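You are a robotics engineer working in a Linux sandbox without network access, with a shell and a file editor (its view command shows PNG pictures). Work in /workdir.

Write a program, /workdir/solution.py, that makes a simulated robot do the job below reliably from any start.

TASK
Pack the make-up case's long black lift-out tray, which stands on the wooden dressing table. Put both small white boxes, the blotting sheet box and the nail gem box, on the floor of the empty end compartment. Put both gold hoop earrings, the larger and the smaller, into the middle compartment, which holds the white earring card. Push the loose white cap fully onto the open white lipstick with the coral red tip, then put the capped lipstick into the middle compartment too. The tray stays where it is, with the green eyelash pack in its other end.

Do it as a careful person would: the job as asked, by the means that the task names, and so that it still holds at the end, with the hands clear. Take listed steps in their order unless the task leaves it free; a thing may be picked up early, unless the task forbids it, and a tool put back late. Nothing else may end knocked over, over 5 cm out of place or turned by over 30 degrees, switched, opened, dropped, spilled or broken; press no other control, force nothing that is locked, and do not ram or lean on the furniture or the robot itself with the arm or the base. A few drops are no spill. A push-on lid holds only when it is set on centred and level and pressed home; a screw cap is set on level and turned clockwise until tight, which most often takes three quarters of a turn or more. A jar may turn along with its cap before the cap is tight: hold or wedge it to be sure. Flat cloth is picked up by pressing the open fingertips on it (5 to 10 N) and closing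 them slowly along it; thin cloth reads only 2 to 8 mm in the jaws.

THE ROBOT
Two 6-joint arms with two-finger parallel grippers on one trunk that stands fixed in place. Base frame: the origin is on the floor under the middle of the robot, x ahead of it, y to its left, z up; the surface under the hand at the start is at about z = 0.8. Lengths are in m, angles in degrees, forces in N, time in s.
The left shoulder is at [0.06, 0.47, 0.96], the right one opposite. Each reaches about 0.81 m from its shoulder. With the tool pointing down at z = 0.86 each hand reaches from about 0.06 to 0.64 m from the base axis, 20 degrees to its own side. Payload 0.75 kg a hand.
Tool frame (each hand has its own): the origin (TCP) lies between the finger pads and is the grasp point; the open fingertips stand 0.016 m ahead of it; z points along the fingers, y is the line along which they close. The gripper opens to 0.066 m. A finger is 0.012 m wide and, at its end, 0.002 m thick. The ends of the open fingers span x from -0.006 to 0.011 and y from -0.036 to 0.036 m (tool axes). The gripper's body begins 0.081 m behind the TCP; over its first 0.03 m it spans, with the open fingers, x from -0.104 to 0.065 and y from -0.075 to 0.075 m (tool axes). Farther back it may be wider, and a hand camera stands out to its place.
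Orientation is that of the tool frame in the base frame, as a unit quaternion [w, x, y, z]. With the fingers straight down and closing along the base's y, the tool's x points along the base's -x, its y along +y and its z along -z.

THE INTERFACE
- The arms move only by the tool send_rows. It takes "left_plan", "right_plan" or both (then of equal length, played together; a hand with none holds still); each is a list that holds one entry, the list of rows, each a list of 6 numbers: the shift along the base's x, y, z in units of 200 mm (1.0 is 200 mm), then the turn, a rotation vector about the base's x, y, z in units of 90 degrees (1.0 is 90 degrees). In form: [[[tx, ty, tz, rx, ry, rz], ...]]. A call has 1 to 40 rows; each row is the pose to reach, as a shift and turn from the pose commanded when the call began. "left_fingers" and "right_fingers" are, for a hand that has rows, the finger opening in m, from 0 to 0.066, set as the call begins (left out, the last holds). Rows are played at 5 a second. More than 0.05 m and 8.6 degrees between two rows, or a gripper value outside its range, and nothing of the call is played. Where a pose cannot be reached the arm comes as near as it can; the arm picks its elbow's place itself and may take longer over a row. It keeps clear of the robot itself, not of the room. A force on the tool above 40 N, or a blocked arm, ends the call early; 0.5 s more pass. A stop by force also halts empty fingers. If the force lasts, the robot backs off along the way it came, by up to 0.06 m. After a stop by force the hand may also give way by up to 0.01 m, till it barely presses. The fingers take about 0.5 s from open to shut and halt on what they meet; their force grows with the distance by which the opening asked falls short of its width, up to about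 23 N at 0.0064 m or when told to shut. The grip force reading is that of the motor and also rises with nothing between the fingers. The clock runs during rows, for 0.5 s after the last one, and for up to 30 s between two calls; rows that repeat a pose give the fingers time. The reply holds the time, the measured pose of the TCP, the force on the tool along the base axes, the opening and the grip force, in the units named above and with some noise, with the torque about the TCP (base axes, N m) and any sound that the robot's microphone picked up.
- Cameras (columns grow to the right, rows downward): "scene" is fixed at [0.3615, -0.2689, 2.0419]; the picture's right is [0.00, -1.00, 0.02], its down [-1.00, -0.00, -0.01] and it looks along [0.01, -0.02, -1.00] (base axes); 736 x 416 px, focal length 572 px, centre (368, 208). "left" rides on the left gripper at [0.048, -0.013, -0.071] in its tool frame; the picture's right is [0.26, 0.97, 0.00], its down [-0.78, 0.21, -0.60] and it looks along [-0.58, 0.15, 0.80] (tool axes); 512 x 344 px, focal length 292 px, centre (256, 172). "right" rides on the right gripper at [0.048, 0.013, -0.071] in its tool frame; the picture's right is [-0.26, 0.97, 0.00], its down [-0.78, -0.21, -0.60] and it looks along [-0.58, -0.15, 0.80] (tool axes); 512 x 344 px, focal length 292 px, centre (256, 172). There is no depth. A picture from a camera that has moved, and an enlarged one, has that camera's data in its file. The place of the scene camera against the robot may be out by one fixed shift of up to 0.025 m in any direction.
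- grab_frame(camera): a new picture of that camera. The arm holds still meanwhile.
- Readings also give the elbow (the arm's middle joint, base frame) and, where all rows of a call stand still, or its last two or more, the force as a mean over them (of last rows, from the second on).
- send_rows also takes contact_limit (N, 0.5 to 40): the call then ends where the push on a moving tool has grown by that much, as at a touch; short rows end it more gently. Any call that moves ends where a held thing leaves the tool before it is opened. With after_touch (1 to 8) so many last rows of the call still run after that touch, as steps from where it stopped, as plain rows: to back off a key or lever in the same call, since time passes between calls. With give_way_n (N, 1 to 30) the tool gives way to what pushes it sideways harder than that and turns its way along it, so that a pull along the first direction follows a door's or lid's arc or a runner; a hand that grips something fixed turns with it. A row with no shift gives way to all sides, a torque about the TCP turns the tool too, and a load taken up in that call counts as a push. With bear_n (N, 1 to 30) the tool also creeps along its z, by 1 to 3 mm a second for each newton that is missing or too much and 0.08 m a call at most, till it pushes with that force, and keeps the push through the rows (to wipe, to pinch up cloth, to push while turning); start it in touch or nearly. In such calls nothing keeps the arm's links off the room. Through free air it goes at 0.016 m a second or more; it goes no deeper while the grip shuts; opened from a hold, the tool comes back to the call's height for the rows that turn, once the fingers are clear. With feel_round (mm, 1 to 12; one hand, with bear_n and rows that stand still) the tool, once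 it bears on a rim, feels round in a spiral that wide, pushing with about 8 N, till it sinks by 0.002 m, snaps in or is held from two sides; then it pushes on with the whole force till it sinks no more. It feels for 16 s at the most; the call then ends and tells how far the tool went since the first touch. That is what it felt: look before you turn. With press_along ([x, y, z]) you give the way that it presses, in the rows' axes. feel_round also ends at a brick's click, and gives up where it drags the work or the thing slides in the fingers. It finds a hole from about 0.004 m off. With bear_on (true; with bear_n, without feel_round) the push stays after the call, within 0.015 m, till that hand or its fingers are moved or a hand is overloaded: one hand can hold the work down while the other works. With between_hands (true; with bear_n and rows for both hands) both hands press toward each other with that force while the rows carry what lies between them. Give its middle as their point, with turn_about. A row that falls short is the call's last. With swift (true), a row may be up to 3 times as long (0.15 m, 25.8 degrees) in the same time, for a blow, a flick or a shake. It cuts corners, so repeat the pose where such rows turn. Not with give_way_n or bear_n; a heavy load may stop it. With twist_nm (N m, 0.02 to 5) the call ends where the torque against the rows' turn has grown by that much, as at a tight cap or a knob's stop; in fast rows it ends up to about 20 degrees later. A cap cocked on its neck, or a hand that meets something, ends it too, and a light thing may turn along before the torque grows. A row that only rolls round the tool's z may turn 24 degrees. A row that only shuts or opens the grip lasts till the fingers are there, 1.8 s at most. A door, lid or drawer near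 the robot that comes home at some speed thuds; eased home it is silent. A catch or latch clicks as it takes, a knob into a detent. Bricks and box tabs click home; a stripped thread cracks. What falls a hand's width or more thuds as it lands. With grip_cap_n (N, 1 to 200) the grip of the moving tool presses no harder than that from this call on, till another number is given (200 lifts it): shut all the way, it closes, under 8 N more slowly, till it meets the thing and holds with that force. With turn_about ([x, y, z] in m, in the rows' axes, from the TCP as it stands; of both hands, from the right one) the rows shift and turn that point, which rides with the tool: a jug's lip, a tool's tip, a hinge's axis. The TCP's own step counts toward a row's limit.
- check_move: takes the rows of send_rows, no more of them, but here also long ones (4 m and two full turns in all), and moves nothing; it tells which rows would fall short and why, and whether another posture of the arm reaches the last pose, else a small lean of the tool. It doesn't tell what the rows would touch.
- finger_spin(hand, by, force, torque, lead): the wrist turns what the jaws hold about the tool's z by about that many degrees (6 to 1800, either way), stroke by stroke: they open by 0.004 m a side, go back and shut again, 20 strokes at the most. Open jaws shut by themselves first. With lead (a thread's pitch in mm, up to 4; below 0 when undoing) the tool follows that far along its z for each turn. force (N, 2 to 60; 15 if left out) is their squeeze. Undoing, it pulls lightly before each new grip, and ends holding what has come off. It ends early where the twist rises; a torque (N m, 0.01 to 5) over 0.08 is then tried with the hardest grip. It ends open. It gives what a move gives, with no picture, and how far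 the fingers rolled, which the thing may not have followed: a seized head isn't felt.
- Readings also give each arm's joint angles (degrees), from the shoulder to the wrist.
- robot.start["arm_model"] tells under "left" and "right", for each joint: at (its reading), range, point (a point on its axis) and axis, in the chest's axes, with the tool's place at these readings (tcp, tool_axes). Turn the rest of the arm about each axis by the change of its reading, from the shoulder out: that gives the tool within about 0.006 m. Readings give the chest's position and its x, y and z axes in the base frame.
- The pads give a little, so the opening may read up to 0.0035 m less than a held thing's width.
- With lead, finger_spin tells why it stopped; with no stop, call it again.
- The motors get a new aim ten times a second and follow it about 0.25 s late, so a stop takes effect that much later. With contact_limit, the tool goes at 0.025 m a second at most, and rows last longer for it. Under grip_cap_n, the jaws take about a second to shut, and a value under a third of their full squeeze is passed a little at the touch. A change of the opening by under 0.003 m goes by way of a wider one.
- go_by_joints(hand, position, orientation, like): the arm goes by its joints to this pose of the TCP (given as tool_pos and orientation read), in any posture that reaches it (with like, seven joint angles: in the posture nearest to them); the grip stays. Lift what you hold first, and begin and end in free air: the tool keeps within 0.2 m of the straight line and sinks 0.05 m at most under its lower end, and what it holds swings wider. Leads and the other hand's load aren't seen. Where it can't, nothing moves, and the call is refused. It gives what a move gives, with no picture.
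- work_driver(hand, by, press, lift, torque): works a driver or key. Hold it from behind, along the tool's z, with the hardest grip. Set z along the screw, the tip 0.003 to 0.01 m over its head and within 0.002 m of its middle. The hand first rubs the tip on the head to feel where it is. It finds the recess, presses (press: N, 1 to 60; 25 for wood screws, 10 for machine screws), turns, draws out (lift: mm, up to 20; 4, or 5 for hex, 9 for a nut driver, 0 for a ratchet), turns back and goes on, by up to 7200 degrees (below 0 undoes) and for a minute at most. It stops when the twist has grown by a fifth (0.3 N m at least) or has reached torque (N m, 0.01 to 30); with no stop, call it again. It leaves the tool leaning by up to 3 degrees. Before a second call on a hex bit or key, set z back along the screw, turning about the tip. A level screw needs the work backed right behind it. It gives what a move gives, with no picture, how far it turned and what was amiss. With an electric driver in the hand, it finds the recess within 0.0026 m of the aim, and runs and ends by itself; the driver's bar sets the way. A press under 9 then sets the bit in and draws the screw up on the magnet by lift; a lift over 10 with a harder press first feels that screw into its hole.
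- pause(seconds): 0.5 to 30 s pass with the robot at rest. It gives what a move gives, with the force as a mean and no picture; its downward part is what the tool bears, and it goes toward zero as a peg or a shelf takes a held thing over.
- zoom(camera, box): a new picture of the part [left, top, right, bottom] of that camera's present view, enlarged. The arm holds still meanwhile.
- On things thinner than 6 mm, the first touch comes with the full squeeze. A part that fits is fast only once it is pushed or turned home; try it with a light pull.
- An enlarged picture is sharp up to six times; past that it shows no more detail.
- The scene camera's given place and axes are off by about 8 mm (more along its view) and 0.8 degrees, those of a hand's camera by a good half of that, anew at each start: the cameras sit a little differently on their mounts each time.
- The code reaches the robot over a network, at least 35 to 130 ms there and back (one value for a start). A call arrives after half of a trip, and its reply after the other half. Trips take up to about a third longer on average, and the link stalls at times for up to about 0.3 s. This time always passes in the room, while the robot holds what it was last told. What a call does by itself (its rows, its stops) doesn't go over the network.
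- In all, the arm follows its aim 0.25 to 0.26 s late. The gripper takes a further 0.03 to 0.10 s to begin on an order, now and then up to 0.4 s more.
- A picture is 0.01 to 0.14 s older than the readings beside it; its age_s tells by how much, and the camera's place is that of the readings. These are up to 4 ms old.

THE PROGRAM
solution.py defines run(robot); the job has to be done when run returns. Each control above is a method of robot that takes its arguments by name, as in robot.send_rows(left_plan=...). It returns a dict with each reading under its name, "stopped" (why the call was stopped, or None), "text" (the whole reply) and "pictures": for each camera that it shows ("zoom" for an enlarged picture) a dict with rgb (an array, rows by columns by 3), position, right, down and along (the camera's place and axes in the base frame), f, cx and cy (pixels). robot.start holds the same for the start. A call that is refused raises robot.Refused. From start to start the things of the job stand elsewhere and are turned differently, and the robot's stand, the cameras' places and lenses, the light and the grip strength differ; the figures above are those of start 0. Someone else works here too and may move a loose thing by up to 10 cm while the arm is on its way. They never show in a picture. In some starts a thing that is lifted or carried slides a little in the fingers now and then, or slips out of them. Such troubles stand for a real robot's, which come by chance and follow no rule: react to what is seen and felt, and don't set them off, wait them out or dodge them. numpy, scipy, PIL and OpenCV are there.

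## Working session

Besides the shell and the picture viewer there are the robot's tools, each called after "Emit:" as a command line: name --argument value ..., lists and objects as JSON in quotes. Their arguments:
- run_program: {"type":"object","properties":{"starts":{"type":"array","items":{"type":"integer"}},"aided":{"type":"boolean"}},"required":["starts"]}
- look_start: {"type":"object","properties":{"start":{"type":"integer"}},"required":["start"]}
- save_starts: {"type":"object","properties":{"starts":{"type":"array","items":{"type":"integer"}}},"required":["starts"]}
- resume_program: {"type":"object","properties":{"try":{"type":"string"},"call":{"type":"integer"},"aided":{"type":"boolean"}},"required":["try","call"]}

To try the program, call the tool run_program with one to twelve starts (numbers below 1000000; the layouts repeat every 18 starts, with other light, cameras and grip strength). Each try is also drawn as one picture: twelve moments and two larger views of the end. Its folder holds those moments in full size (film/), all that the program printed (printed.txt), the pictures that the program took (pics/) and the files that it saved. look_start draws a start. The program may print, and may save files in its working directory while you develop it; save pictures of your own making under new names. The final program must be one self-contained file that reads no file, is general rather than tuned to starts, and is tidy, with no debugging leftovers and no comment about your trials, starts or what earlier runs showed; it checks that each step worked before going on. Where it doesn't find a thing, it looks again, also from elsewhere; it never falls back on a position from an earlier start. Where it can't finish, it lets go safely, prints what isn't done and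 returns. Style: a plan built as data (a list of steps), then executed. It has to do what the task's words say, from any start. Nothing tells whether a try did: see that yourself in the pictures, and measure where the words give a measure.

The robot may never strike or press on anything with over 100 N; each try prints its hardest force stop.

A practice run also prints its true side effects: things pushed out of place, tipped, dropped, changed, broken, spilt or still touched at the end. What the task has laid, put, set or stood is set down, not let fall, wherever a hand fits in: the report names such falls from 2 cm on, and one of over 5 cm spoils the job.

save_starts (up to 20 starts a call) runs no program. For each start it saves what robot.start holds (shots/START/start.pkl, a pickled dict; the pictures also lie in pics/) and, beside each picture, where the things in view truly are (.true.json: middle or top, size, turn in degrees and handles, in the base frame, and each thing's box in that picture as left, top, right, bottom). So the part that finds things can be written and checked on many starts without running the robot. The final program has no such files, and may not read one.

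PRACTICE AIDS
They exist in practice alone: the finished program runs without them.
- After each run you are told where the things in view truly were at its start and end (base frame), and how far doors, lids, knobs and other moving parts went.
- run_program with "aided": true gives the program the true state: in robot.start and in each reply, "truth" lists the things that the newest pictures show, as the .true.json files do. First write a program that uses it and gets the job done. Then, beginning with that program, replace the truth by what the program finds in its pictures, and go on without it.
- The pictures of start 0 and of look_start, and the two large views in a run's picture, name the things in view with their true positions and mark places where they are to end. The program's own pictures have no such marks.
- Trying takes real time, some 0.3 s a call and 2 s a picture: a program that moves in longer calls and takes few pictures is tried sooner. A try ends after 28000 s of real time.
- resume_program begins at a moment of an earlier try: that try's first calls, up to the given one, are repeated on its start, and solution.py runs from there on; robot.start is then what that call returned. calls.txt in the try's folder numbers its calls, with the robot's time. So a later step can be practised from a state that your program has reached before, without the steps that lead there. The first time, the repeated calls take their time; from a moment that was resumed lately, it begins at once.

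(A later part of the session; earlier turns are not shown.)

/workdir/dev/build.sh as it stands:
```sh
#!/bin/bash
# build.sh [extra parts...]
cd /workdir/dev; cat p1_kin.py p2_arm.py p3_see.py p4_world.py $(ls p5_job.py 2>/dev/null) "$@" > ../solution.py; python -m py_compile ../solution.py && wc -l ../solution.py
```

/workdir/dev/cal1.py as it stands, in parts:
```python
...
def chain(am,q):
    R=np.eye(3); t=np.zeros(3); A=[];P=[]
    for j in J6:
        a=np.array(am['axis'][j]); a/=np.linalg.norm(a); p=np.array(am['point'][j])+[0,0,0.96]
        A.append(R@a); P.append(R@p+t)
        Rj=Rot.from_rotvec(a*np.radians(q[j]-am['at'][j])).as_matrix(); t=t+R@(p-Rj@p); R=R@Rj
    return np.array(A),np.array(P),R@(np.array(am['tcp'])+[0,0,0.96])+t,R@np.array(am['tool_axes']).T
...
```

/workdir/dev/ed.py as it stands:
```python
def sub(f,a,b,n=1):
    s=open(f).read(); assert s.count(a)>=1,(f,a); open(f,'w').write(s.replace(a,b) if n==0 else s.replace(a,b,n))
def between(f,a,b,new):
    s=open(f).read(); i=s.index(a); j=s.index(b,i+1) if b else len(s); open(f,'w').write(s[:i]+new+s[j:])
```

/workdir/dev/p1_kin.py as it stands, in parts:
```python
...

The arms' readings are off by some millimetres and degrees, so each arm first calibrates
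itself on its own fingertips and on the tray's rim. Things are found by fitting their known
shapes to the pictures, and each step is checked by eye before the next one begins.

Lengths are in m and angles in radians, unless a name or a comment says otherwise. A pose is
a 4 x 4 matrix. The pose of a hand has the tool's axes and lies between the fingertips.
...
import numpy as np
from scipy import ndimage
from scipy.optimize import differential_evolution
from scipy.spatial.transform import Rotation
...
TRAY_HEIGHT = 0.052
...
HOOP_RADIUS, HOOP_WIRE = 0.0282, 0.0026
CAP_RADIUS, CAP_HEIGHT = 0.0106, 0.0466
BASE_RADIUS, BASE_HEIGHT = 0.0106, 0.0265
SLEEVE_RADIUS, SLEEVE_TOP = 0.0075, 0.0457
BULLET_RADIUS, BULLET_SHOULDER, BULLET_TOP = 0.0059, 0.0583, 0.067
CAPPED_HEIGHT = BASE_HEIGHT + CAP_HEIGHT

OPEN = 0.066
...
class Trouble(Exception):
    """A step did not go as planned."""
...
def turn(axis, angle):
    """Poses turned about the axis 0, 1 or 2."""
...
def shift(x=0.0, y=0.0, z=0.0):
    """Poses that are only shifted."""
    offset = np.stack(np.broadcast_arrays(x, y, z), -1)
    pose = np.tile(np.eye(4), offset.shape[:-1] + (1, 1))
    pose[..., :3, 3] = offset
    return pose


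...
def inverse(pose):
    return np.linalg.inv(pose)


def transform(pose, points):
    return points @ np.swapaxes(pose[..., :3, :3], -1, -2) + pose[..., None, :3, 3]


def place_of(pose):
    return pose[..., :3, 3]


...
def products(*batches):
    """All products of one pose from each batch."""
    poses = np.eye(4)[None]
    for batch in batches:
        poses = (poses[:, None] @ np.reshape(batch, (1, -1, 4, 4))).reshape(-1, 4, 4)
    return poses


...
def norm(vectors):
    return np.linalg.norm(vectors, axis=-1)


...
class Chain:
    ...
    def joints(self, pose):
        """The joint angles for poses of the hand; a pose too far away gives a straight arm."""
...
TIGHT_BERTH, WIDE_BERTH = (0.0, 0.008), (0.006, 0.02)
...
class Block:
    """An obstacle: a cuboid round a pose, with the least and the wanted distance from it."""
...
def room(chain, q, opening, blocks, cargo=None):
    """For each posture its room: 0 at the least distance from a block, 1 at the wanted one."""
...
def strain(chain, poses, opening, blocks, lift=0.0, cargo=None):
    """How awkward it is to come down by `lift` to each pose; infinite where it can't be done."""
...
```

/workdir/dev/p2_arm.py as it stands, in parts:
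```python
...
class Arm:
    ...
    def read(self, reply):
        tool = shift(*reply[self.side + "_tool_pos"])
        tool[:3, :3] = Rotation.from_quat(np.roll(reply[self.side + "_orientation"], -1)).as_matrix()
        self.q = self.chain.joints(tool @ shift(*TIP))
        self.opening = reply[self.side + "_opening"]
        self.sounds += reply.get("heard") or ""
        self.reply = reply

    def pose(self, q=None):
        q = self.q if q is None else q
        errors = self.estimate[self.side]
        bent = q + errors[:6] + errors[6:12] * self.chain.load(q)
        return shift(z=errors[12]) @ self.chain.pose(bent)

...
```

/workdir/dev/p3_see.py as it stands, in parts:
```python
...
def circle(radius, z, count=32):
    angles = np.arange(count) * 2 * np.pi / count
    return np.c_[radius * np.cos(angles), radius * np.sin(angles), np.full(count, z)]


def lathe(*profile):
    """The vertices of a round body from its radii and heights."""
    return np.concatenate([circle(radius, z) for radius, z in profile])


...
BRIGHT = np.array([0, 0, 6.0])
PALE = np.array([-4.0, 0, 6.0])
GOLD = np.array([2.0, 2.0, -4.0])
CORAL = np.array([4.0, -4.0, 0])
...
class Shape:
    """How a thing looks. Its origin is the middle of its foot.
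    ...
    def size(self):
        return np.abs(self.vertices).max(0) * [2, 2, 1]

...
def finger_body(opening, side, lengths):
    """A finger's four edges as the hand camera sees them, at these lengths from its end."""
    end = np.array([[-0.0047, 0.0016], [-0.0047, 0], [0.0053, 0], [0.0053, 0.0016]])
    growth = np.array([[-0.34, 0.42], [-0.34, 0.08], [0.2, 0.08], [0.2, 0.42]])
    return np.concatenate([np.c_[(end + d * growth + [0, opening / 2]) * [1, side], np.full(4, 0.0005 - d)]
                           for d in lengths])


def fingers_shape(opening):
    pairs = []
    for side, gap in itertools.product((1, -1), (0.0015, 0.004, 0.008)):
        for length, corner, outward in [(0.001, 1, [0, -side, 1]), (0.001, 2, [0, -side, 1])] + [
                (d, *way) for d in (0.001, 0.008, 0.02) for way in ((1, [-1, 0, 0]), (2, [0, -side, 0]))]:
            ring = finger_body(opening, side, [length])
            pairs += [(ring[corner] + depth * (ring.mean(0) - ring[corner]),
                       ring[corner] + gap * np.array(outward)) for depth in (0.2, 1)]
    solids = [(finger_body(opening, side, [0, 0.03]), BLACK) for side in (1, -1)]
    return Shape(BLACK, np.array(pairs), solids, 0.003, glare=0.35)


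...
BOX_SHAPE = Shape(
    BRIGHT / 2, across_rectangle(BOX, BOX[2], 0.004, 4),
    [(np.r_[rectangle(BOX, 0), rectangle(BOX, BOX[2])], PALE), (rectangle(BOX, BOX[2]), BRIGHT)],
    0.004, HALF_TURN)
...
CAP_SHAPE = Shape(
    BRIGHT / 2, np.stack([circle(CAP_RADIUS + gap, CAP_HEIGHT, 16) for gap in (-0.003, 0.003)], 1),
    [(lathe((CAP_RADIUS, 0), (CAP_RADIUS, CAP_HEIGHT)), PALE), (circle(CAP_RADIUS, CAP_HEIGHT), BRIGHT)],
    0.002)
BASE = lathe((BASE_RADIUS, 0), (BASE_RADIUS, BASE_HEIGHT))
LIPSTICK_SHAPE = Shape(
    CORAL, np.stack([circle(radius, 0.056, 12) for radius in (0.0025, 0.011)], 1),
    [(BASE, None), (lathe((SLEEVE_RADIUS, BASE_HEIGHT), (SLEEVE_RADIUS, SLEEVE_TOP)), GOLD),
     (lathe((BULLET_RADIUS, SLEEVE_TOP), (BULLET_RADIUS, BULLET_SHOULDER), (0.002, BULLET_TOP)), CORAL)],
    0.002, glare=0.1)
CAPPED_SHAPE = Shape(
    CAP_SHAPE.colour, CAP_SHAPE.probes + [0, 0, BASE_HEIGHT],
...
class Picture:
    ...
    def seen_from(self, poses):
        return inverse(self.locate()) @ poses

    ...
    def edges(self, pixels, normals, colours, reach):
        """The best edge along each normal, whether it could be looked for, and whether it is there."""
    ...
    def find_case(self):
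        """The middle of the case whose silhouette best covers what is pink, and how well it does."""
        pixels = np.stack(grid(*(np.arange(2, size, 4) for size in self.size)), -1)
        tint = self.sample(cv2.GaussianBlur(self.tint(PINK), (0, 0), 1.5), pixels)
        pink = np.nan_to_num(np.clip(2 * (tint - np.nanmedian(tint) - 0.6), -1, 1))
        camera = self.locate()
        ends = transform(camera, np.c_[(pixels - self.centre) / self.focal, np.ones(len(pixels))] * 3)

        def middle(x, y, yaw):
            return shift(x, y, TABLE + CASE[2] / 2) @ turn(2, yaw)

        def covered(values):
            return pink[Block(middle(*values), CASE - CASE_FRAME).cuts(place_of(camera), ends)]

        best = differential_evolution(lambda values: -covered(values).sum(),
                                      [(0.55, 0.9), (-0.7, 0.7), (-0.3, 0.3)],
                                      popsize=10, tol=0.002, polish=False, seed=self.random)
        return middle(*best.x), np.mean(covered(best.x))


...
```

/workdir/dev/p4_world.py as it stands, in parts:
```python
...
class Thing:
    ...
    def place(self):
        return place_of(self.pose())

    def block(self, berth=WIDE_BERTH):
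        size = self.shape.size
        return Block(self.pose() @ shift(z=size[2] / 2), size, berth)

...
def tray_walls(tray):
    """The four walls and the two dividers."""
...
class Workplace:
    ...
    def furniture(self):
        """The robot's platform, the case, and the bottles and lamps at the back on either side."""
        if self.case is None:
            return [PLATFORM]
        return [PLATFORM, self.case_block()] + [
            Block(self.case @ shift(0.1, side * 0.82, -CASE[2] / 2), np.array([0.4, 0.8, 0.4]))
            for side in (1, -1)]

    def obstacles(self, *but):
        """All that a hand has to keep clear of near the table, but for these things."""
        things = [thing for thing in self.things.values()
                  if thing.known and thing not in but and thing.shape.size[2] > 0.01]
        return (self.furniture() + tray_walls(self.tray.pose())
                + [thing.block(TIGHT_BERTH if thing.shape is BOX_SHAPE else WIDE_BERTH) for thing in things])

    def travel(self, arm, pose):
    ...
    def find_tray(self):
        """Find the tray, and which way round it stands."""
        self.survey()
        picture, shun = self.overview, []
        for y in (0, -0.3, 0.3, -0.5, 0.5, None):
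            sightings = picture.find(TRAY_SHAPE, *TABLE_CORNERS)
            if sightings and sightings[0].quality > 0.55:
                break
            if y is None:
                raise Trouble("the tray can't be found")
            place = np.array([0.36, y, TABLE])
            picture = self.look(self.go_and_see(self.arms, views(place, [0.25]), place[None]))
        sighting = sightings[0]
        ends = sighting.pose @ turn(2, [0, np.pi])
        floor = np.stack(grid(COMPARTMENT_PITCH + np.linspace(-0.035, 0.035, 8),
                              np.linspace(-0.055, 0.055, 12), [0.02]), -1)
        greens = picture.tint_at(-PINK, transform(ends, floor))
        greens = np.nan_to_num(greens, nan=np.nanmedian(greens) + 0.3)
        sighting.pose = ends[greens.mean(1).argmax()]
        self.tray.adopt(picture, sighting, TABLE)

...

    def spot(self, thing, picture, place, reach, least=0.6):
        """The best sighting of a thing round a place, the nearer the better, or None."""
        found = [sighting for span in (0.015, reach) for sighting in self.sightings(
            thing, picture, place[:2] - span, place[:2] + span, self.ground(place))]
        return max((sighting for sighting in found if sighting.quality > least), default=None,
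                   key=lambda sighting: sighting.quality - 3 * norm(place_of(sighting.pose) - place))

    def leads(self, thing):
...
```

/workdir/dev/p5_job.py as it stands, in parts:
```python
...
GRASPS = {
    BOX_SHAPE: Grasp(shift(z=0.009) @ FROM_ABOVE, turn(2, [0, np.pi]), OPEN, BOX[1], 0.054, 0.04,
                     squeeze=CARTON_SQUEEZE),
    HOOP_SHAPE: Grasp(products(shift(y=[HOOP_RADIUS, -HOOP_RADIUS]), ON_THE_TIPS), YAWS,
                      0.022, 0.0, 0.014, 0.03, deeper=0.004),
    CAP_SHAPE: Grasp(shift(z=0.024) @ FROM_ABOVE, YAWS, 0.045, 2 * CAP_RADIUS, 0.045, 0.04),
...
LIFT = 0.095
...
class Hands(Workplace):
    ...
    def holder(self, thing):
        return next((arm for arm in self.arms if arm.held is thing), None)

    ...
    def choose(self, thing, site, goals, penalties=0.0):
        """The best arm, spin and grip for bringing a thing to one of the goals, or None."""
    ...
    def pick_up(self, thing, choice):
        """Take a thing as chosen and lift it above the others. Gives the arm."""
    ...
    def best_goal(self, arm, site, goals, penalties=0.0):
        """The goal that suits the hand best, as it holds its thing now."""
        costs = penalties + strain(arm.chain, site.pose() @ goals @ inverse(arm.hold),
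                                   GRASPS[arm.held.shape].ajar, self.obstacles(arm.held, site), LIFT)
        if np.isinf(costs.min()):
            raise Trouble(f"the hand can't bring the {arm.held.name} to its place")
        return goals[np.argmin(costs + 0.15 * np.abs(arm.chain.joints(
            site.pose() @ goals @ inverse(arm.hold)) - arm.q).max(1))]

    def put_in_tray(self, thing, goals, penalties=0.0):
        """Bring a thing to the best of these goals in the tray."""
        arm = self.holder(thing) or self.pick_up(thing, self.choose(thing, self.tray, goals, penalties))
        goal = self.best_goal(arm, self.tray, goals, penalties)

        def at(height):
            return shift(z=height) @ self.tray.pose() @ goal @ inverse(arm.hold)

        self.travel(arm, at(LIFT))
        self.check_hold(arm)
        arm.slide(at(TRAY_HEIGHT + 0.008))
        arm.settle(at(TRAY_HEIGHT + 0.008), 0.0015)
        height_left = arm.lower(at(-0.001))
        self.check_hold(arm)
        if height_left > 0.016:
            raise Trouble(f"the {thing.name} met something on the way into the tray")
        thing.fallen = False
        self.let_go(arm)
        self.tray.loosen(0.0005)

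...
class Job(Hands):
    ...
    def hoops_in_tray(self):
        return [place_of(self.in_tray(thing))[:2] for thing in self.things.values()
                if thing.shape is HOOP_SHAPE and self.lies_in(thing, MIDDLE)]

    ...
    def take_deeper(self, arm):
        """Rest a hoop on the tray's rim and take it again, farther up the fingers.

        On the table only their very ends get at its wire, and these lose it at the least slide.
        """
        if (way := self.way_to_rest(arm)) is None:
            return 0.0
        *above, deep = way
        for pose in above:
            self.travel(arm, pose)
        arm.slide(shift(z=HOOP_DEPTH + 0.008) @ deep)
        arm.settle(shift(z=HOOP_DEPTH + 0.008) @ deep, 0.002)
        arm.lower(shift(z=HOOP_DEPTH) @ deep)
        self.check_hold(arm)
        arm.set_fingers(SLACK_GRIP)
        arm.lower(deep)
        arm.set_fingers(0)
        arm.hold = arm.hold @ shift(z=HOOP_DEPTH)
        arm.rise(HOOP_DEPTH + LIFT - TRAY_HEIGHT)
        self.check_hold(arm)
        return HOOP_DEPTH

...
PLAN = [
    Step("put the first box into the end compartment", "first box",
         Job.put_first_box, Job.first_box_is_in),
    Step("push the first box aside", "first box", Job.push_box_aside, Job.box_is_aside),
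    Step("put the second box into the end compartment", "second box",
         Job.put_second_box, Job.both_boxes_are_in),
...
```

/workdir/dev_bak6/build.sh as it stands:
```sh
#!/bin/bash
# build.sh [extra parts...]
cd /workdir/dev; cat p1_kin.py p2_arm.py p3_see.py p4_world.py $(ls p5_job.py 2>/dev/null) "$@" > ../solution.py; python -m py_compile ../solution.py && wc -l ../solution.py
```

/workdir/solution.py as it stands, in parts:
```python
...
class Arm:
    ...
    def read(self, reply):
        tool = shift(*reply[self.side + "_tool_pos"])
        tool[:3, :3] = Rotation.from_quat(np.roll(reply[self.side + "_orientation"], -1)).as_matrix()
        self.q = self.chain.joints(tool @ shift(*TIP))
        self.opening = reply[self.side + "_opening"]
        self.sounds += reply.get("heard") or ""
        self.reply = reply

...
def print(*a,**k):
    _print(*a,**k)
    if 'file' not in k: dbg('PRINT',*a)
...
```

```bash
cd /workdir/runs; for s in 34 39 36; do echo "=== $s"; grep -E "RING|way |PRINT|STOP|TROUBLE" 030_start$s/debug.txt | cut -c1-170 | head -50; done
```

```text
=== 34
[210 304] STOP stopped in row 1 (right hand): the force on the tool passed its limit at 40 N (the readings are from after the stop); the commanded pose is now the measure
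[211 306]   way [array([-210.,  -90.,   95.]), array([-67.5, -90. ,  95. ]), array([-67.5, -58. ,  41. ])]
[216 314]    RING before in tray [-67.4 -59.5  53. ] tilt 3 tips [-87.6 -36.7  51.2] open 0.0037
[217 316]    RING fingers (0.008,) in tray [-67.4 -59.5  53. ] tilt 4 tips [-87.7 -36.9  51.1] open 0.0071
[218 317]    RING before in tray [-67.4 -59.5  53. ] tilt 4 tips [-86.2 -36.3  41.1] open 0.0071
[219 318]    RING fingers (0,) in tray [-67.5 -60.5  53. ] tilt 5 tips [-86.4 -37.   40.5] open 0.0027
[228 330]    RING before in tray [13.2 21.9 17. ] tilt 5 tips [-15.6  23.8   5.3] open 0.0027
[229 332]    RING fingers (0.014,) in tray [13.2 21.9  5. ] tilt 0 tips [-15.9  23.8   5.2] open 0.0136
[247 357] STOP stopped in row 7 (left hand): the held thing left the tool; the commanded pose is now the measured one
[247 357] TROUBLE in pick_up stopped in row 7 (left hand): the held thing left the tool; the commanded pose is now the measured one
[247 357] PRINT While trying to put the second hoop into the middle compartment: stopped in row 7 (left hand): the held thing left the tool; the commanded pose is now the
[278 420]   way [array([210., -90.,  95.]), array([ 59.5, -90. ,  95. ]), array([ 59.5, -58. ,  41. ])]
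[279 423] STOP stopped in row 10 (left hand): the held thing left the tool; the commanded pose is now the measured one
[279 423] PRINT While trying to put the second hoop into the middle compartment: stopped in row 10 (left hand): the held thing left the tool; the commanded pose is now th
[309 482]   way [array([210., -90.,  95.]), array([ 59.5, -90. ,  95. ]), array([ 59.5, -58. ,  41. ])]
[313 491]    RING before in tray [ 63.7 -58.4  55. ] tilt 1 tips [ 82.7 -39.9  53.1] open 0.0027
[314 492]    RING fingers (0.008,) in tray [ 63.7 -58.4  53. ] tilt 4 tips [ 82.8 -39.2  52.3] open 0.0075
[315 493]    RING before in tray [ 63.7 -58.4  53. ] tilt 4 tips [ 80.9 -39.4  42.6] open 0.0075
[316 494]    RING fingers (0,) in tray [ 61.7 -58.4  53. ] tilt 5 tips [ 81.  -39.4  42.2] open 0.0034
[325 507]    RING before in tray [13.1 21.9  5. ] tilt 0 tips [16.8 24.   5.2] open 0.0034
[326 508]    RING fingers (0.014,) in tray [13.1 21.9  5. ] tilt 0 tips [16.9 24.5  4.8] open 0.0143
[398 613] PRINT The tray is packed.
=== 39
[175 273]   way [array([210., -90.,  95.]), array([ 67.5, -90. ,  95. ]), array([ 67.5, -58. ,  41. ])]
[179 281]    RING before in tray [ 66.9 -57.9  54. ] tilt 0 tips [ 82.  -32.9  52.1] open 0.0037
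[180 283]    RING fingers (0.008,) in tray [ 66.9 -57.9  52. ] tilt 4 tips [ 81.8 -32.7  51.9] open 0.0077
[181 284]    RING before in tray [ 66.  -58.1  52. ] tilt 4 tips [ 81.  -34.7  42.5] open 0.0077
[182 285]    RING fingers (0,) in tray [ 65.5 -60.3  53. ] tilt 4 tips [ 80.7 -35.   42. ] open 0.004
[192 299]    RING before in tray [-8.8 25.6 12. ] tilt 1 tips [17.9 25.1  3.8] open 0.004
[193 301]    RING fingers (0.014,) in tray [-8.6 24.6  5. ] tilt 0 tips [18.1 25.   3.8] open 0.0139
[211 326]   way [array([-210.,  -90.,   95.]), array([-59.5, -90. ,  95. ]), array([-59.5, -58. ,  41. ])]
[220 340]    RING before in tray [-57.8 -51.4  56. ] tilt 2 tips [-86.1 -53.8  58.4] open 0.0022
[221 341]    RING fingers (0.008,) in tray [-57.8 -51.4  52. ] tilt 3 tips [-86.4 -54.8  57.7] open 0.0084
[223 343]    RING before in tray [-74.7 -34.2  43. ] tilt 33 tips [-87.5 -54.6  46.1] open 0.0084
[224 344]    RING fingers (0,) in tray [-74.7 -34.2  43. ] tilt 33 tips [-86.8 -54.5  45.6] open 0.0
[225 346] PRINT While trying to put the second hoop into the middle compartment: the second hoop isn't in the hand.
[253 396]   way [array([-74.1, -90. ,  95. ]), array([-59.5, -90. ,  95. ]), array([-59.5, -58. ,  41. ])]
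[255 405] STOP stopped in row 16 (left hand): the held thing left the tool; the commanded pose is now the measured one
[255 405] PRINT While trying to put the second hoop into the middle compartment: stopped in row 16 (left hand): the held thing left the tool; the commanded pose is now th
[284 457]   way [array([-88.6, -90. ,  95. ]), array([-59.5, -90. ,  95. ]), array([-59.5, -58. ,  41. ])]
[289 468]    RING before in tray [-62.5 -56.9  54. ] tilt 1 tips [-32.5 -47.9  49.9] open 0.004
[290 469]    RING fingers (0.008,) in tray [-62.2 -57.9  53. ] tilt 4 tips [-32.  -48.4  50.1] open 0.0077
[291 470]    RING before in tray [-62.2 -57.9  53. ] tilt 4 tips [-32.  -50.   38.5] open 0.0077
[292 471]    RING fingers (0,) in tray [-63.2 -58.2  53. ] tilt 5 tips [-32.2 -50.8  38.3] open 0.0025
[302 488]    RING before in tray [-10.8  25.1   5. ] tilt 0 tips [-16.5  24.9   4.5] open 0.0022
[303 490]    RING fingers (0.014,) in tray [-9.8 25.3  5. ] tilt 0 tips [-16.4  24.8   4.6] open 0.0143
[342 537] TROUBLE in put_in_tray the hand can't bring the lipstick to its place
[342 537] PRINT While trying to put the capped lipstick into the middle compartment: the hand can't bring the lipstick to its place.
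[420 649] PRINT The tray is packed.
=== 36
[132 210]   way [array([-210.,  -90.,   95.]), array([-59.5, -90. ,  95. ]), array([-59.5, -58. ,  41. ])]
[133 215] STOP stopped in row 19 (right hand): the held thing left the tool; the commanded pose is now the measured one
[133 215] PRINT While trying to put the first hoop into the middle compartment: stopped in row 19 (right hand): the held thing left the tool; the commanded pose is now th
[157 256]   way [array([-210.,  -90.,   95.]), array([-67.5, -90. ,  95. ]), array([-67.5, -58. ,  41. ])]
[162 264]    RING before in tray [-62.6 -56.3  54. ] tilt 0 tips [-83.9 -35.   52. ] open 0.0031
[163 265]    RING fingers (0.008,) in tray [-62.6 -56.3  52. ] tilt 3 tips [-83.9 -34.9  51.9] open 0.0085
[165 268]    RING before in tray [-63.5 -55.2  52. ] tilt 3 tips [-86.4 -36.5  39.4] open 0.0085
[166 269]    RING fingers (0,) in tray [-66.9 -58.9  54. ] tilt 4 tips [-86.3 -36.   39. ] open 0.0031
[175 281]    RING before in tray [13.1 21.9 18. ] tilt 3 tips [-15.9  23.7   3.8] open 0.0031
[176 283]    RING fingers (0.014,) in tray [13.1 21.9  5. ] tilt 0 tips [-15.8  23.6   3.8] open 0.0139
[193 305]   way [array([ 86.1, -90. ,  95. ]), array([ 59.5, -90. ,  95. ]), array([ 59.5, -58. ,  41. ])]
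[197 312]    RING before in tray [ 59.9 -56.9  54. ] tilt 0 tips [ 84.4 -44.5  52.2] open 0.0024
[198 314]    RING fingers (0.008,) in tray [ 59.8 -57.9  52. ] tilt 4 tips [ 83.7 -44.4  52.3] open 0.0088
[199 315]    RING before in tray [ 60.9 -57.   52. ] tilt 4 tips [ 86.2 -43.4  41.1] open 0.0088
[200 315]    RING fingers (0,) in tray [ 61.9 -57.1  54. ] tilt 7 tips [ 86.  -43.3  40.9] open 0.0024
[209 327]    RING before in tray [13.1 21.9  5. ] tilt 0 tips [17.2 23.1  7.5] open 0.0024
[210 329]    RING fingers (0.014,) in tray [13.1 21.9  5. ] tilt 0 tips [17.6 23.1  7.5] open 0.0143
[275 414] PRINT The tray is packed.
```

```bash
cd /workdir/dev; ./build.sh; python - <<'E'
import ast,re,collections
src=open('/workdir/solution.py').read()
words=collections.Counter(re.findall(r'[A-Za-z_]\w*',src))
t=ast.parse(src)
defs=set()
for n in ast.walk(t):
    if isinstance(n,(ast.FunctionDef,ast.ClassDef)): defs.add(n.name)
    if isinstance(n,ast.Name) and isinstance(n.ctx,ast.Store): defs.add(n.id)
    if isinstance(n,ast.Attribute) and isinstance(n.ctx,ast.Store): defs.add(n.attr)
    if isinstance(n,ast.alias): defs.add(n.asname or n.name)
print([d for d in defs if words[d]<2])
# unused locals / params
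for f in ast.walk(t):
    if isinstance(f,ast.FunctionDef):
        loads={n.id for n in ast.walk(f) if isinstance(n,ast.Name) and isinstance(n.ctx,ast.Load)}
        stores={n.id for n in ast.walk(f) if isinstance(n,ast.Name) and isinstance(n.ctx,ast.Store)}|{a.arg for a in f.args.args}
        u=stores-loads-{'_','self'}
        if u: print(f.name,u)
for i,l in enumerate(src.split('\n'),1):
    if len(l)>100: print(i,len(l),l)
E
cat ed.py; sed -n 1,60p sim.py
```

```text
1847 ../solution.py
['ndimage', 'CAPPED_HEIGHT', 'run', '__getitem__']
find_tray {'shun'}
380 101         tool[:3, :3] = Rotation.from_quat(np.roll(reply[self.side + "_orientation"], -1)).as_matrix()
433 101         lengths = np.maximum(norm(steps[:, :3]) / self.ROW_SHIFT, norm(steps[:, 3:]) / self.ROW_TURN)
443 103             self.friction = np.clip(self.friction * (1 + 0.15 * turned_back * short * slack), 0.7, 1.7)
445 101             slack = np.where(pushed, np.where(stuck, 0.85, 1) * slack, np.clip(slack + short, -1, 1))
543 102         wanted = min(1, room(self.chain, np.array([self.q, goal]), self.opening, blocks, cargo).min())
601 101     outward = np.where(np.isclose(np.abs(middles), np.r_[size[:2], np.inf] / 2), np.sign(middles), 0)
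652 107     return np.concatenate([np.c_[(end + d * growth + [0, opening / 2]) * [1, side], np.full(4, 0.0005 - d)]
660 106                 (d, *way) for d in (0.001, 0.008, 0.02) for way in ((1, [-1, 0, 0]), (2, [0, -side, 0]))]:
682 102     GOLD, np.stack([circle(HOOP_RADIUS + gap, HOOP_WIRE / 2, 24) for gap in (0, -0.0045, 0.0045)], 1),
683 105     [(circle(HOOP_RADIUS + side * HOOP_WIRE / 2, HOOP_WIRE / 2), 1.3 * side * GOLD) for side in (1, -1)],
687 105     [(lathe((CAP_RADIUS, 0), (CAP_RADIUS, CAP_HEIGHT)), PALE), (circle(CAP_RADIUS, CAP_HEIGHT), BRIGHT)],
693 105      (lathe((BULLET_RADIUS, SLEEVE_TOP), (BULLET_RADIUS, BULLET_SHOULDER), (0.002, BULLET_TOP)), CORAL)],
697 105     [(BASE, None)] + [(vertices + [0, 0, BASE_HEIGHT], colour) for vertices, colour in CAP_SHAPE.solids],
776 102         for batch in np.array_split(self.seen_from(poses).astype(np.float32), 1 + len(poses) // 4000):
827 102             way = np.r_[0, np.cumsum(lengths)] * norm(transform(local, vertices).mean(0)) / self.focal
832 106         return [np.concatenate(column) for column in zip(*parts)] or [np.zeros((0, n)) for n in (3, 2, 3)]
835 103         """The best edge along each normal, whether it could be looked for, and whether it is there."""
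846 102         return pixels + offsets[:, None] * normals, in_view, in_view & (drops[rows[:, 0], best] > 0.6)
887 101         """The middle of the case whose silhouette best covers what is pink, and how well it does."""
892 102         ends = transform(camera, np.c_[(pixels - self.centre) / self.focal, np.ones(len(pixels))] * 3)
910 101         [-reach, -reach, 0, 0, -0.1, 0], [reach, reach, 1, 2 * np.pi, 1.4, 2 * np.pi], (400000, 6)).T
913 103     poses = shift(place[0] + x, place[1] + y, height) @ turn(2, heading) @ turn(0, tilt) @ turn(2, yaw)
992 107     return [Block(tray @ shift(side * x, side * y, TRAY_HEIGHT / 2), np.r_[size, TRAY_HEIGHT], TIGHT_BERTH)
1047 109                 + [thing.block(TIGHT_BERTH if thing.shape is BOX_SHAPE else WIDE_BERTH) for thing in things])
1256 101                    key=lambda sighting: sighting.quality - 3 * norm(place_of(sighting.pose) - place))
1266 105             if sighting.quality > 0.35 and len(tried) < 4 and all(norm(place - p) > 0.04 for p in tried):
1402 104         leaves, qualms, costs = products(site.pose(), goals, grasp.grips), self.qualms(thing, takes), []
1468 101                                    GRASPS[arm.held.shape].ajar, self.obstacles(arm.held, site), LIFT)
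1476 104         arm = self.holder(thing) or self.pick_up(thing, self.choose(thing, self.tray, goals, penalties))
1552 103         costs = {arm: strain(arm.chain, hands, 0.0, self.furniture(), LIFT).min() for arm in self.arms}
1616 101         costs = np.array([strain(arm.chain, self.tray.pose() @ hands, 0.0, self.obstacles(box), LIFT)
1721 104         """Lower the cap over the lipstick, press it home and see that the lipstick comes up with it."""
1776 101         gaps += [np.abs(norm(goals[:, :2, 3] - hoop) - HOOP_RADIUS) for hoop in self.hoops_in_tray()]
def sub(f,a,b,n=1):
    s=open(f).read(); assert s.count(a)>=1,(f,a); open(f,'w').write(s.replace(a,b) if n==0 else s.replace(a,b,n))
def between(f,a,b,new):
    s=open(f).read(); i=s.index(a); j=s.index(b,i+1) if b else len(s); open(f,'w').write(s[:i]+new+s[j:])
"""logic-level simulation: perfect kinematics, truth instead of vision"""
from off import *
import off
exec(open('/workdir/dev/p5_job.py').read())
from truth import *
from fake import Fake
NAMES=dict(zip(['first box','second box','first hoop','second hoop','cap','lipstick'],['blotting sheet box','nail gem box','hoop60','hoop62','lipstick cap','lipstick']))
def simulate(s,seed=0,jitter=0.0,verbose=False):
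    rng=np.random.default_rng(seed); T=layout(s); rob=Fake(s); log=[]
    Arm.PLAY=np.full(6,1e-6); Arm.PLAY_BY_LOAD=Arm.SAG_BY_LOAD=np.zeros(6); Arm.learn_play=lambda *a: None
    names=dict(NAMES)
    if seed%2: names['first box'],names['second box']=names['second box'],names['first box']
    if seed//2%2: names['first hoop'],names['second hoop']=names['second hoop'],names['first hoop']
    true={n:tpose(T[t]) for n,t in names.items()}; tray=tpose(T['lift-out tray']); true['tray']=tray; true['earring card']=tpose(T.get('earring card',T['lift-out tray']),FLOOR)
    case=tpose(T['case'])@shift(z=.2275)
    if jitter:
        n=list(names)[rng.integers(6)]
        for _ in range(100):
            a=rng.uniform(0,7); p=shift(jitter*np.cos(a),jitter*np.sin(a))@true[n]; r=.045 if 'box' in n else .03 if 'hoop' in n else .012
            if Block(tray,np.r_[TRAY_OUTER,.1]).distance(place_of(p))>r+.01 and Block(case,CASE).distance(place_of(p))>r+.01 and p[0,3]>T['lipstick cap']['centre'][0]-.06+r and all(norm(place_of(p)-place_of(true[m]))>r+.05 for m in names if m!=n): true[n]=p; log.append('moved %s to %s'%(n,place_of(p)[:2])); break
    class J(Job):
        def find_tray(j):
            j.case=case; j.tray.assume(tray,.001)
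            for a in j.arms: j.park(a)
        def place_case(j): pass
        def study_fingers(j,*a): return True
        def study_card(j,arm,shun): j.card.assume(true['earring card'],.001); j.go_and_see([arm],*j.top_views(MIDDLE,[.2])); return [(arm.first_picture,arm.q)]
        def spot(j,thing,pic,place,*a): return Sighting(true[thing.name],None,1,1)
        def leads(j,thing): yield place_of(true[thing.name])
        def holds(j,arm): return True
        def note_slide(j,arm): pass
        def note_loss(j,arm): t=arm.held; Job.note_loss(j,arm); true[t.name]=t.pose()
        def push_box_aside(j,b): Job.push_box_aside(j,b); true[b.name]=shift(*rng.normal(0,.0007,2))@b.pose()
        def pick_up(j,t,c):
            if c: log.append('%s%.0f'%(c[0].side[0],lean_of(c[2])/DEG))
            j.w=GRASPS[t.shape].width; return Job.pick_up(j,t,c)
    j=J(rob)
    for st in PLAN: st.action=getattr(J,st.action.__name__)
    def observe(t,pic,*a,**k): return not (t.shape is LIPSTICK_SHAPE and any('snap' in a.sounds for a in j.arms))
    Thing.observe=observe
    def setf(a,o,*q): a.opening_=max(o,getattr(j,'w',0)) if o==0 else o; a.opening=a.opening_; rob.r=dict(rob.r); rob.r[a.side+'_opening']=a.opening
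    Arm.set_fingers=setf
    def press(a,f): a.sounds='snap'
    Arm.press=press
    G=globals(); G['print']=lambda *a: log.append(' '.join(map(str,a))); G['Job_']=Job
    t0=time.time(); j.get_ready(); log.append('ready '+''.join(a.side[0] for a in j.ready_arms)); ok=not execute(j,PLAN)
    for a in j.arms: j.park(a)
    del G['print']; print(s,seed,'OK' if ok else 'FAIL','t=%.0f'%rob.t,'cpu %.0f'%(time.time()-t0),' | '.join(l[:120] for l in log),flush=True)
if __name__=='__main__':
    for s in eval(sys.argv[1]):
        for seed in eval(sys.argv[2]): simulate(s,seed,float(sys.argv[3]) if len(sys.argv)>3 else 0)
```

```bash
cd /workdir/dev; cat > /tmp/tidy.py <<'E'
from ed import *
f='p1_kin.py'
sub(f,'''The arms' readings are off by some millimetres and degrees, so each arm first calibrates
itself on its own fingertips and on the tray's rim. Things are found by fitting their known
shapes to the pictures, and each step is checked by eye before the next one begins.
''','''The arms' readings are off by some millimetres and degrees, so each arm first calibrates
itself on the earring card and on its own fingertips. Things are found by fitting their known
shapes to the pictures. The job is the list PLAN at the end of this file; each of its steps is
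checked by eye before the next one begins.
''')
sub(f,'from scipy import ndimage\n','')
sub(f,'CAPPED_HEIGHT = BASE_HEIGHT + CAP_HEIGHT\n','')

f='p2_arm.py'
sub(f,'''        tool = shift(*reply[self.side + "_tool_pos"])
        tool[:3, :3] = Rotation.from_quat(np.roll(reply[self.side + "_orientation"], -1)).as_matrix()
''','''        tool, quaternion = shift(*reply[self.side + "_tool_pos"]), reply[self.side + "_orientation"]
        tool[:3, :3] = Rotation.from_quat(np.roll(quaternion, -1)).as_matrix()
''')
sub(f,'''        lengths = np.maximum(norm(steps[:, :3]) / self.ROW_SHIFT, norm(steps[:, 3:]) / self.ROW_TURN)
''','''        lengths = np.maximum(norm(steps[:, :3]) / self.ROW_SHIFT,
                             norm(steps[:, 3:]) / self.ROW_TURN)
''')
sub(f,'''            self.friction = np.clip(self.friction * (1 + 0.15 * turned_back * short * slack), 0.7, 1.7)
''','''            growth = 1 + 0.15 * turned_back * short * slack
            self.friction = np.clip(self.friction * growth, 0.7, 1.7)
''')
sub(f,'''            slack = np.where(pushed, np.where(stuck, 0.85, 1) * slack, np.clip(slack + short, -1, 1))
''','''            slack = np.where(pushed, np.where(stuck, 0.85, 1) * slack,
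                             np.clip(slack + short, -1, 1))
''')
sub(f,'''        wanted = min(1, room(self.chain, np.array([self.q, goal]), self.opening, blocks, cargo).min())
''','''        ends = np.array([self.q, goal])
        wanted = min(1, room(self.chain, ends, self.opening, blocks, cargo).min())
''')

f='p3_see.py'
sub(f,'''    outward = np.where(np.isclose(np.abs(middles), np.r_[size[:2], np.inf] / 2), np.sign(middles), 0)
''','''    outward = np.sign(middles) * np.isclose(np.abs(middles), np.r_[size[:2], np.inf] / 2)
''')
sub(f,'''    return np.concatenate([np.c_[(end + d * growth + [0, opening / 2]) * [1, side], np.full(4, 0.0005 - d)]
                           for d in lengths])
''','''    return np.concatenate([
        np.c_[(end + d * growth + [0, opening / 2]) * [1, side], np.full(4, 0.0005 - d)]
        for d in lengths])
''')
sub(f,'''    pairs = []
    for side, gap in itertools.product((1, -1), (0.0015, 0.004, 0.008)):
        for length, corner, outward in [(0.001, 1, [0, -side, 1]), (0.001, 2, [0, -side, 1])] + [
                (d, *way) for d in (0.001, 0.008, 0.02) for way in ((1, [-1, 0, 0]), (2, [0, -side, 0]))]:
            ring = finger_body(opening, side, [length])
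''','''    """The two fingers, with probes that lead out of them at their ends and along their edges."""
    pairs = []
    for side, gap in itertools.product((1, -1), (0.0015, 0.004, 0.008)):
        exits = [(0.001, 1, [0, -side, 1]), (0.001, 2, [0, -side, 1])]
        for length in (0.001, 0.008, 0.02):
            exits += [(length, 1, [-1, 0, 0]), (length, 2, [0, -side, 0])]
        for length, corner, outward in exits:
            ring = finger_body(opening, side, [length])
''')
sub(f,'''    GOLD, np.stack([circle(HOOP_RADIUS + gap, HOOP_WIRE / 2, 24) for gap in (0, -0.0045, 0.0045)], 1),
    [(circle(HOOP_RADIUS + side * HOOP_WIRE / 2, HOOP_WIRE / 2), 1.3 * side * GOLD) for side in (1, -1)],
''','''    GOLD, np.stack([circle(HOOP_RADIUS + gap, HOOP_WIRE / 2, 24)
                    for gap in (0, -0.0045, 0.0045)], 1),
    [(circle(HOOP_RADIUS + side * HOOP_WIRE / 2, HOOP_WIRE / 2), 1.3 * side * GOLD)
     for side in (1, -1)],
''')
sub(f,'''    [(lathe((CAP_RADIUS, 0), (CAP_RADIUS, CAP_HEIGHT)), PALE), (circle(CAP_RADIUS, CAP_HEIGHT), BRIGHT)],
''','''    [(lathe((CAP_RADIUS, 0), (CAP_RADIUS, CAP_HEIGHT)), PALE),
     (circle(CAP_RADIUS, CAP_HEIGHT), BRIGHT)],
''')
sub(f,'''LIPSTICK_SHAPE = Shape(
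    CORAL, np.stack([circle(radius, 0.056, 12) for radius in (0.0025, 0.011)], 1),
    [(BASE, None), (lathe((SLEEVE_RADIUS, BASE_HEIGHT), (SLEEVE_RADIUS, SLEEVE_TOP)), GOLD),
     (lathe((BULLET_RADIUS, SLEEVE_TOP), (BULLET_RADIUS, BULLET_SHOULDER), (0.002, BULLET_TOP)), CORAL)],
    0.002, glare=0.1)
''','''SLEEVE = lathe((SLEEVE_RADIUS, BASE_HEIGHT), (SLEEVE_RADIUS, SLEEVE_TOP))
BULLET = lathe((BULLET_RADIUS, SLEEVE_TOP), (BULLET_RADIUS, BULLET_SHOULDER), (0.002, BULLET_TOP))
LIPSTICK_SHAPE = Shape(
    CORAL, np.stack([circle(radius, 0.056, 12) for radius in (0.0025, 0.011)], 1),
    [(BASE, None), (SLEEVE, GOLD), (BULLET, CORAL)], 0.002, glare=0.1)
''')
sub(f,'''    [(BASE, None)] + [(vertices + [0, 0, BASE_HEIGHT], colour) for vertices, colour in CAP_SHAPE.solids],
''','''    [(BASE, None)] + [(vertices + [0, 0, BASE_HEIGHT], colour)
                      for vertices, colour in CAP_SHAPE.solids],
''')
sub(f,'''        for batch in np.array_split(self.seen_from(poses).astype(np.float32), 1 + len(poses) // 4000):
''','''        poses = self.seen_from(poses).astype(np.float32)
        for batch in np.array_split(poses, 1 + len(poses) // 4000):
''')
sub(f,'''            way = np.r_[0, np.cumsum(lengths)] * norm(transform(local, vertices).mean(0)) / self.focal
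''','''            distance = norm(transform(local, vertices).mean(0))
            way = np.r_[0, np.cumsum(lengths)] * distance / self.focal
''')
sub(f,'''        return [np.concatenate(column) for column in zip(*parts)] or [np.zeros((0, n)) for n in (3, 2, 3)]
''','''        nothing = [np.zeros((0, n)) for n in (3, 2, 3)]
        return [np.concatenate(column) for column in zip(*parts)] or nothing
''')
sub(f,'''"""The best edge along each normal, whether it could be looked for, and whether it is there."""''',
      '''"""The best edge along each normal, whether it is in view, and whether it is there."""''')
sub(f,'''        return pixels + offsets[:, None] * normals, in_view, in_view & (drops[rows[:, 0], best] > 0.6)
''','''        found = in_view & (drops[rows[:, 0], best] > 0.6)
        return pixels + offsets[:, None] * normals, in_view, found
''')
sub(f,'''"""The middle of the case whose silhouette best covers what is pink, and how well it does."""''',
      '''"""The middle of the case whose silhouette best covers what is pink, and how well."""''')
sub(f,'''        camera = self.locate()
        ends = transform(camera, np.c_[(pixels - self.centre) / self.focal, np.ones(len(pixels))] * 3)
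''','''        camera = self.locate()
        rays = np.c_[(pixels - self.centre) / self.focal, np.ones(len(pixels))]
        ends = transform(camera, 3 * rays)
''')
sub(f,'''        [-reach, -reach, 0, 0, -0.1, 0], [reach, reach, 1, 2 * np.pi, 1.4, 2 * np.pi], (400000, 6)).T
''','''        [-reach, -reach, 0, 0, -0.1, 0], [reach, reach, 1, 2 * np.pi, 1.4, 2 * np.pi],
        (400000, 6)).T
''')
sub(f,'''    poses = shift(place[0] + x, place[1] + y, height) @ turn(2, heading) @ turn(0, tilt) @ turn(2, yaw)
''','''    poses = (shift(place[0] + x, place[1] + y, height)
             @ turn(2, heading) @ turn(0, tilt) @ turn(2, yaw))
''')

f='p4_world.py'
sub(f,'''    return [Block(tray @ shift(side * x, side * y, TRAY_HEIGHT / 2), np.r_[size, TRAY_HEIGHT], TIGHT_BERTH)
''','''    return [Block(tray @ shift(side * x, side * y, TRAY_HEIGHT / 2), np.r_[size, TRAY_HEIGHT],
                  TIGHT_BERTH)
''')
sub(f,'''        things = [thing for thing in self.things.values()
                  if thing.known and thing not in but and thing.shape.size[2] > 0.01]
        return (self.furniture() + tray_walls(self.tray.pose())
                + [thing.block(TIGHT_BERTH if thing.shape is BOX_SHAPE else WIDE_BERTH) for thing in things])
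''','''        things = [thing.block(TIGHT_BERTH if thing.shape is BOX_SHAPE else WIDE_BERTH)
                  for thing in self.things.values()
                  if thing.known and thing not in but and thing.shape.size[2] > 0.01]
        return self.furniture() + tray_walls(self.tray.pose()) + things
''')
sub(f,'''        picture, shun = self.overview, []
        for y in (0, -0.3''','''        picture = self.overview
        for y in (0, -0.3''')
sub(f,'''    def spot(self, thing, picture, place, reach, least=0.6):
''','''    def spot(self, thing, picture, place, reach):
''')
sub(f,'''        return max((sighting for sighting in found if sighting.quality > least), default=None,
                   key=lambda sighting: sighting.quality - 3 * norm(place_of(sighting.pose) - place))
''','''        return max((one for one in found if one.quality > 0.6), default=None,
                   key=lambda one: one.quality - 3 * norm(place_of(one.pose) - place))
''')
sub(f,'''            if sighting.quality > 0.35 and len(tried) < 4 and all(norm(place - p) > 0.04 for p in tried):
''','''            new = all(norm(place - other) > 0.04 for other in tried)
            if new and sighting.quality > 0.35 and len(tried) < 4:
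''')

f='p5_job.py'
sub(f,'''        leaves, qualms, costs = products(site.pose(), goals, grasp.grips), self.qualms(thing, takes), []
''','''        leaves = products(site.pose(), goals, grasp.grips)
        qualms, costs = self.qualms(thing, takes), []
''')
between(f,'''        costs = penalties + strain(arm.chain, site.pose() @ goals @ inverse(arm.hold),''','''    def put_in_tray''',
'''        hands, blocks = site.pose() @ goals @ inverse(arm.hold), self.obstacles(arm.held, site)
        costs = penalties + strain(arm.chain, hands, GRASPS[arm.held.shape].ajar, blocks, LIFT)
        if np.isinf(costs.min()):
            raise Trouble(f"the hand can't bring the {arm.held.name} to its place")
        return goals[np.argmin(costs + 0.15 * np.abs(arm.chain.joints(hands) - arm.q).max(1))]

''')
sub(f,'''        arm = self.holder(thing) or self.pick_up(thing, self.choose(thing, self.tray, goals, penalties))
''','''        if not (arm := self.holder(thing)):
            arm = self.pick_up(thing, self.choose(thing, self.tray, goals, penalties))
''')
sub(f,'''        costs = {arm: strain(arm.chain, hands, 0.0, self.furniture(), LIFT).min() for arm in self.arms}
''','''        costs = {arm: strain(arm.chain, hands, 0.0, self.furniture(), LIFT).min()
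                 for arm in self.arms}
''')
sub(f,'''        costs = np.array([strain(arm.chain, self.tray.pose() @ hands, 0.0, self.obstacles(box), LIFT)
''','''        blocks = self.obstacles(box)
        costs = np.array([strain(arm.chain, self.tray.pose() @ hands, 0.0, blocks, LIFT)
''')
sub(f,'''"""Lower the cap over the lipstick, press it home and see that the lipstick comes up with it."""''',
      '''"""Lower the cap over the lipstick, press it home and see that both come up as one."""''')
sub(f,'''        gaps += [np.abs(norm(goals[:, :2, 3] - hoop) - HOOP_RADIUS) for hoop in self.hoops_in_tray()]
''','''        for hoop in self.hoops_in_tray():
            gaps.append(np.abs(norm(goals[:, :2, 3] - hoop) - HOOP_RADIUS))
''')
sub(f,'''"""Rest a hoop on the tray's rim and take it again, farther up the fingers.
''','''"""Rest a hoop on the tray's rim and take it again, farther up the fingers. Gives how far.
''')
E
python /tmp/tidy.py 2>&1 || PYTHONPATH=. python /tmp/tidy.py; ./build.sh; awk 'length>100{print FNR": "$0}' ../solution.py; timeout 500 python sim.py 'range(0,18,3)' '[0]'
```

```text
Traceback (most recent call last):
  File "/tmp/tidy.py", line 1, in <module>
    from ed import *
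ModuleNotFoundError: No module named 'ed'
1871 ../solution.py
0 0 OK t=250 cpu 9 ready r | r0 | r15 | r15 | r0 | r0
3 0 OK t=301 cpu 10 ready lr | l5 | l0 | l0 | r25 | r0 | While trying to put the capped lipstick into the middle compartment: the hand can't bring the lipstick to its place. | r20
6 0 OK t=320 cpu 10 ready lr | l5 | r0 | l5 | r0 | l10 | r0 | r10
9 0 OK t=309 cpu 10 ready lr | l5 | r0 | l5 | r0 | l0 | r0 | r0
12 0 OK t=273 cpu 8 ready lr | l0 | l0 | l15 | r15 | r0
15 0 OK t=264 cpu 11 ready lr | l5 | l0 | l25 | r5 | r0
```

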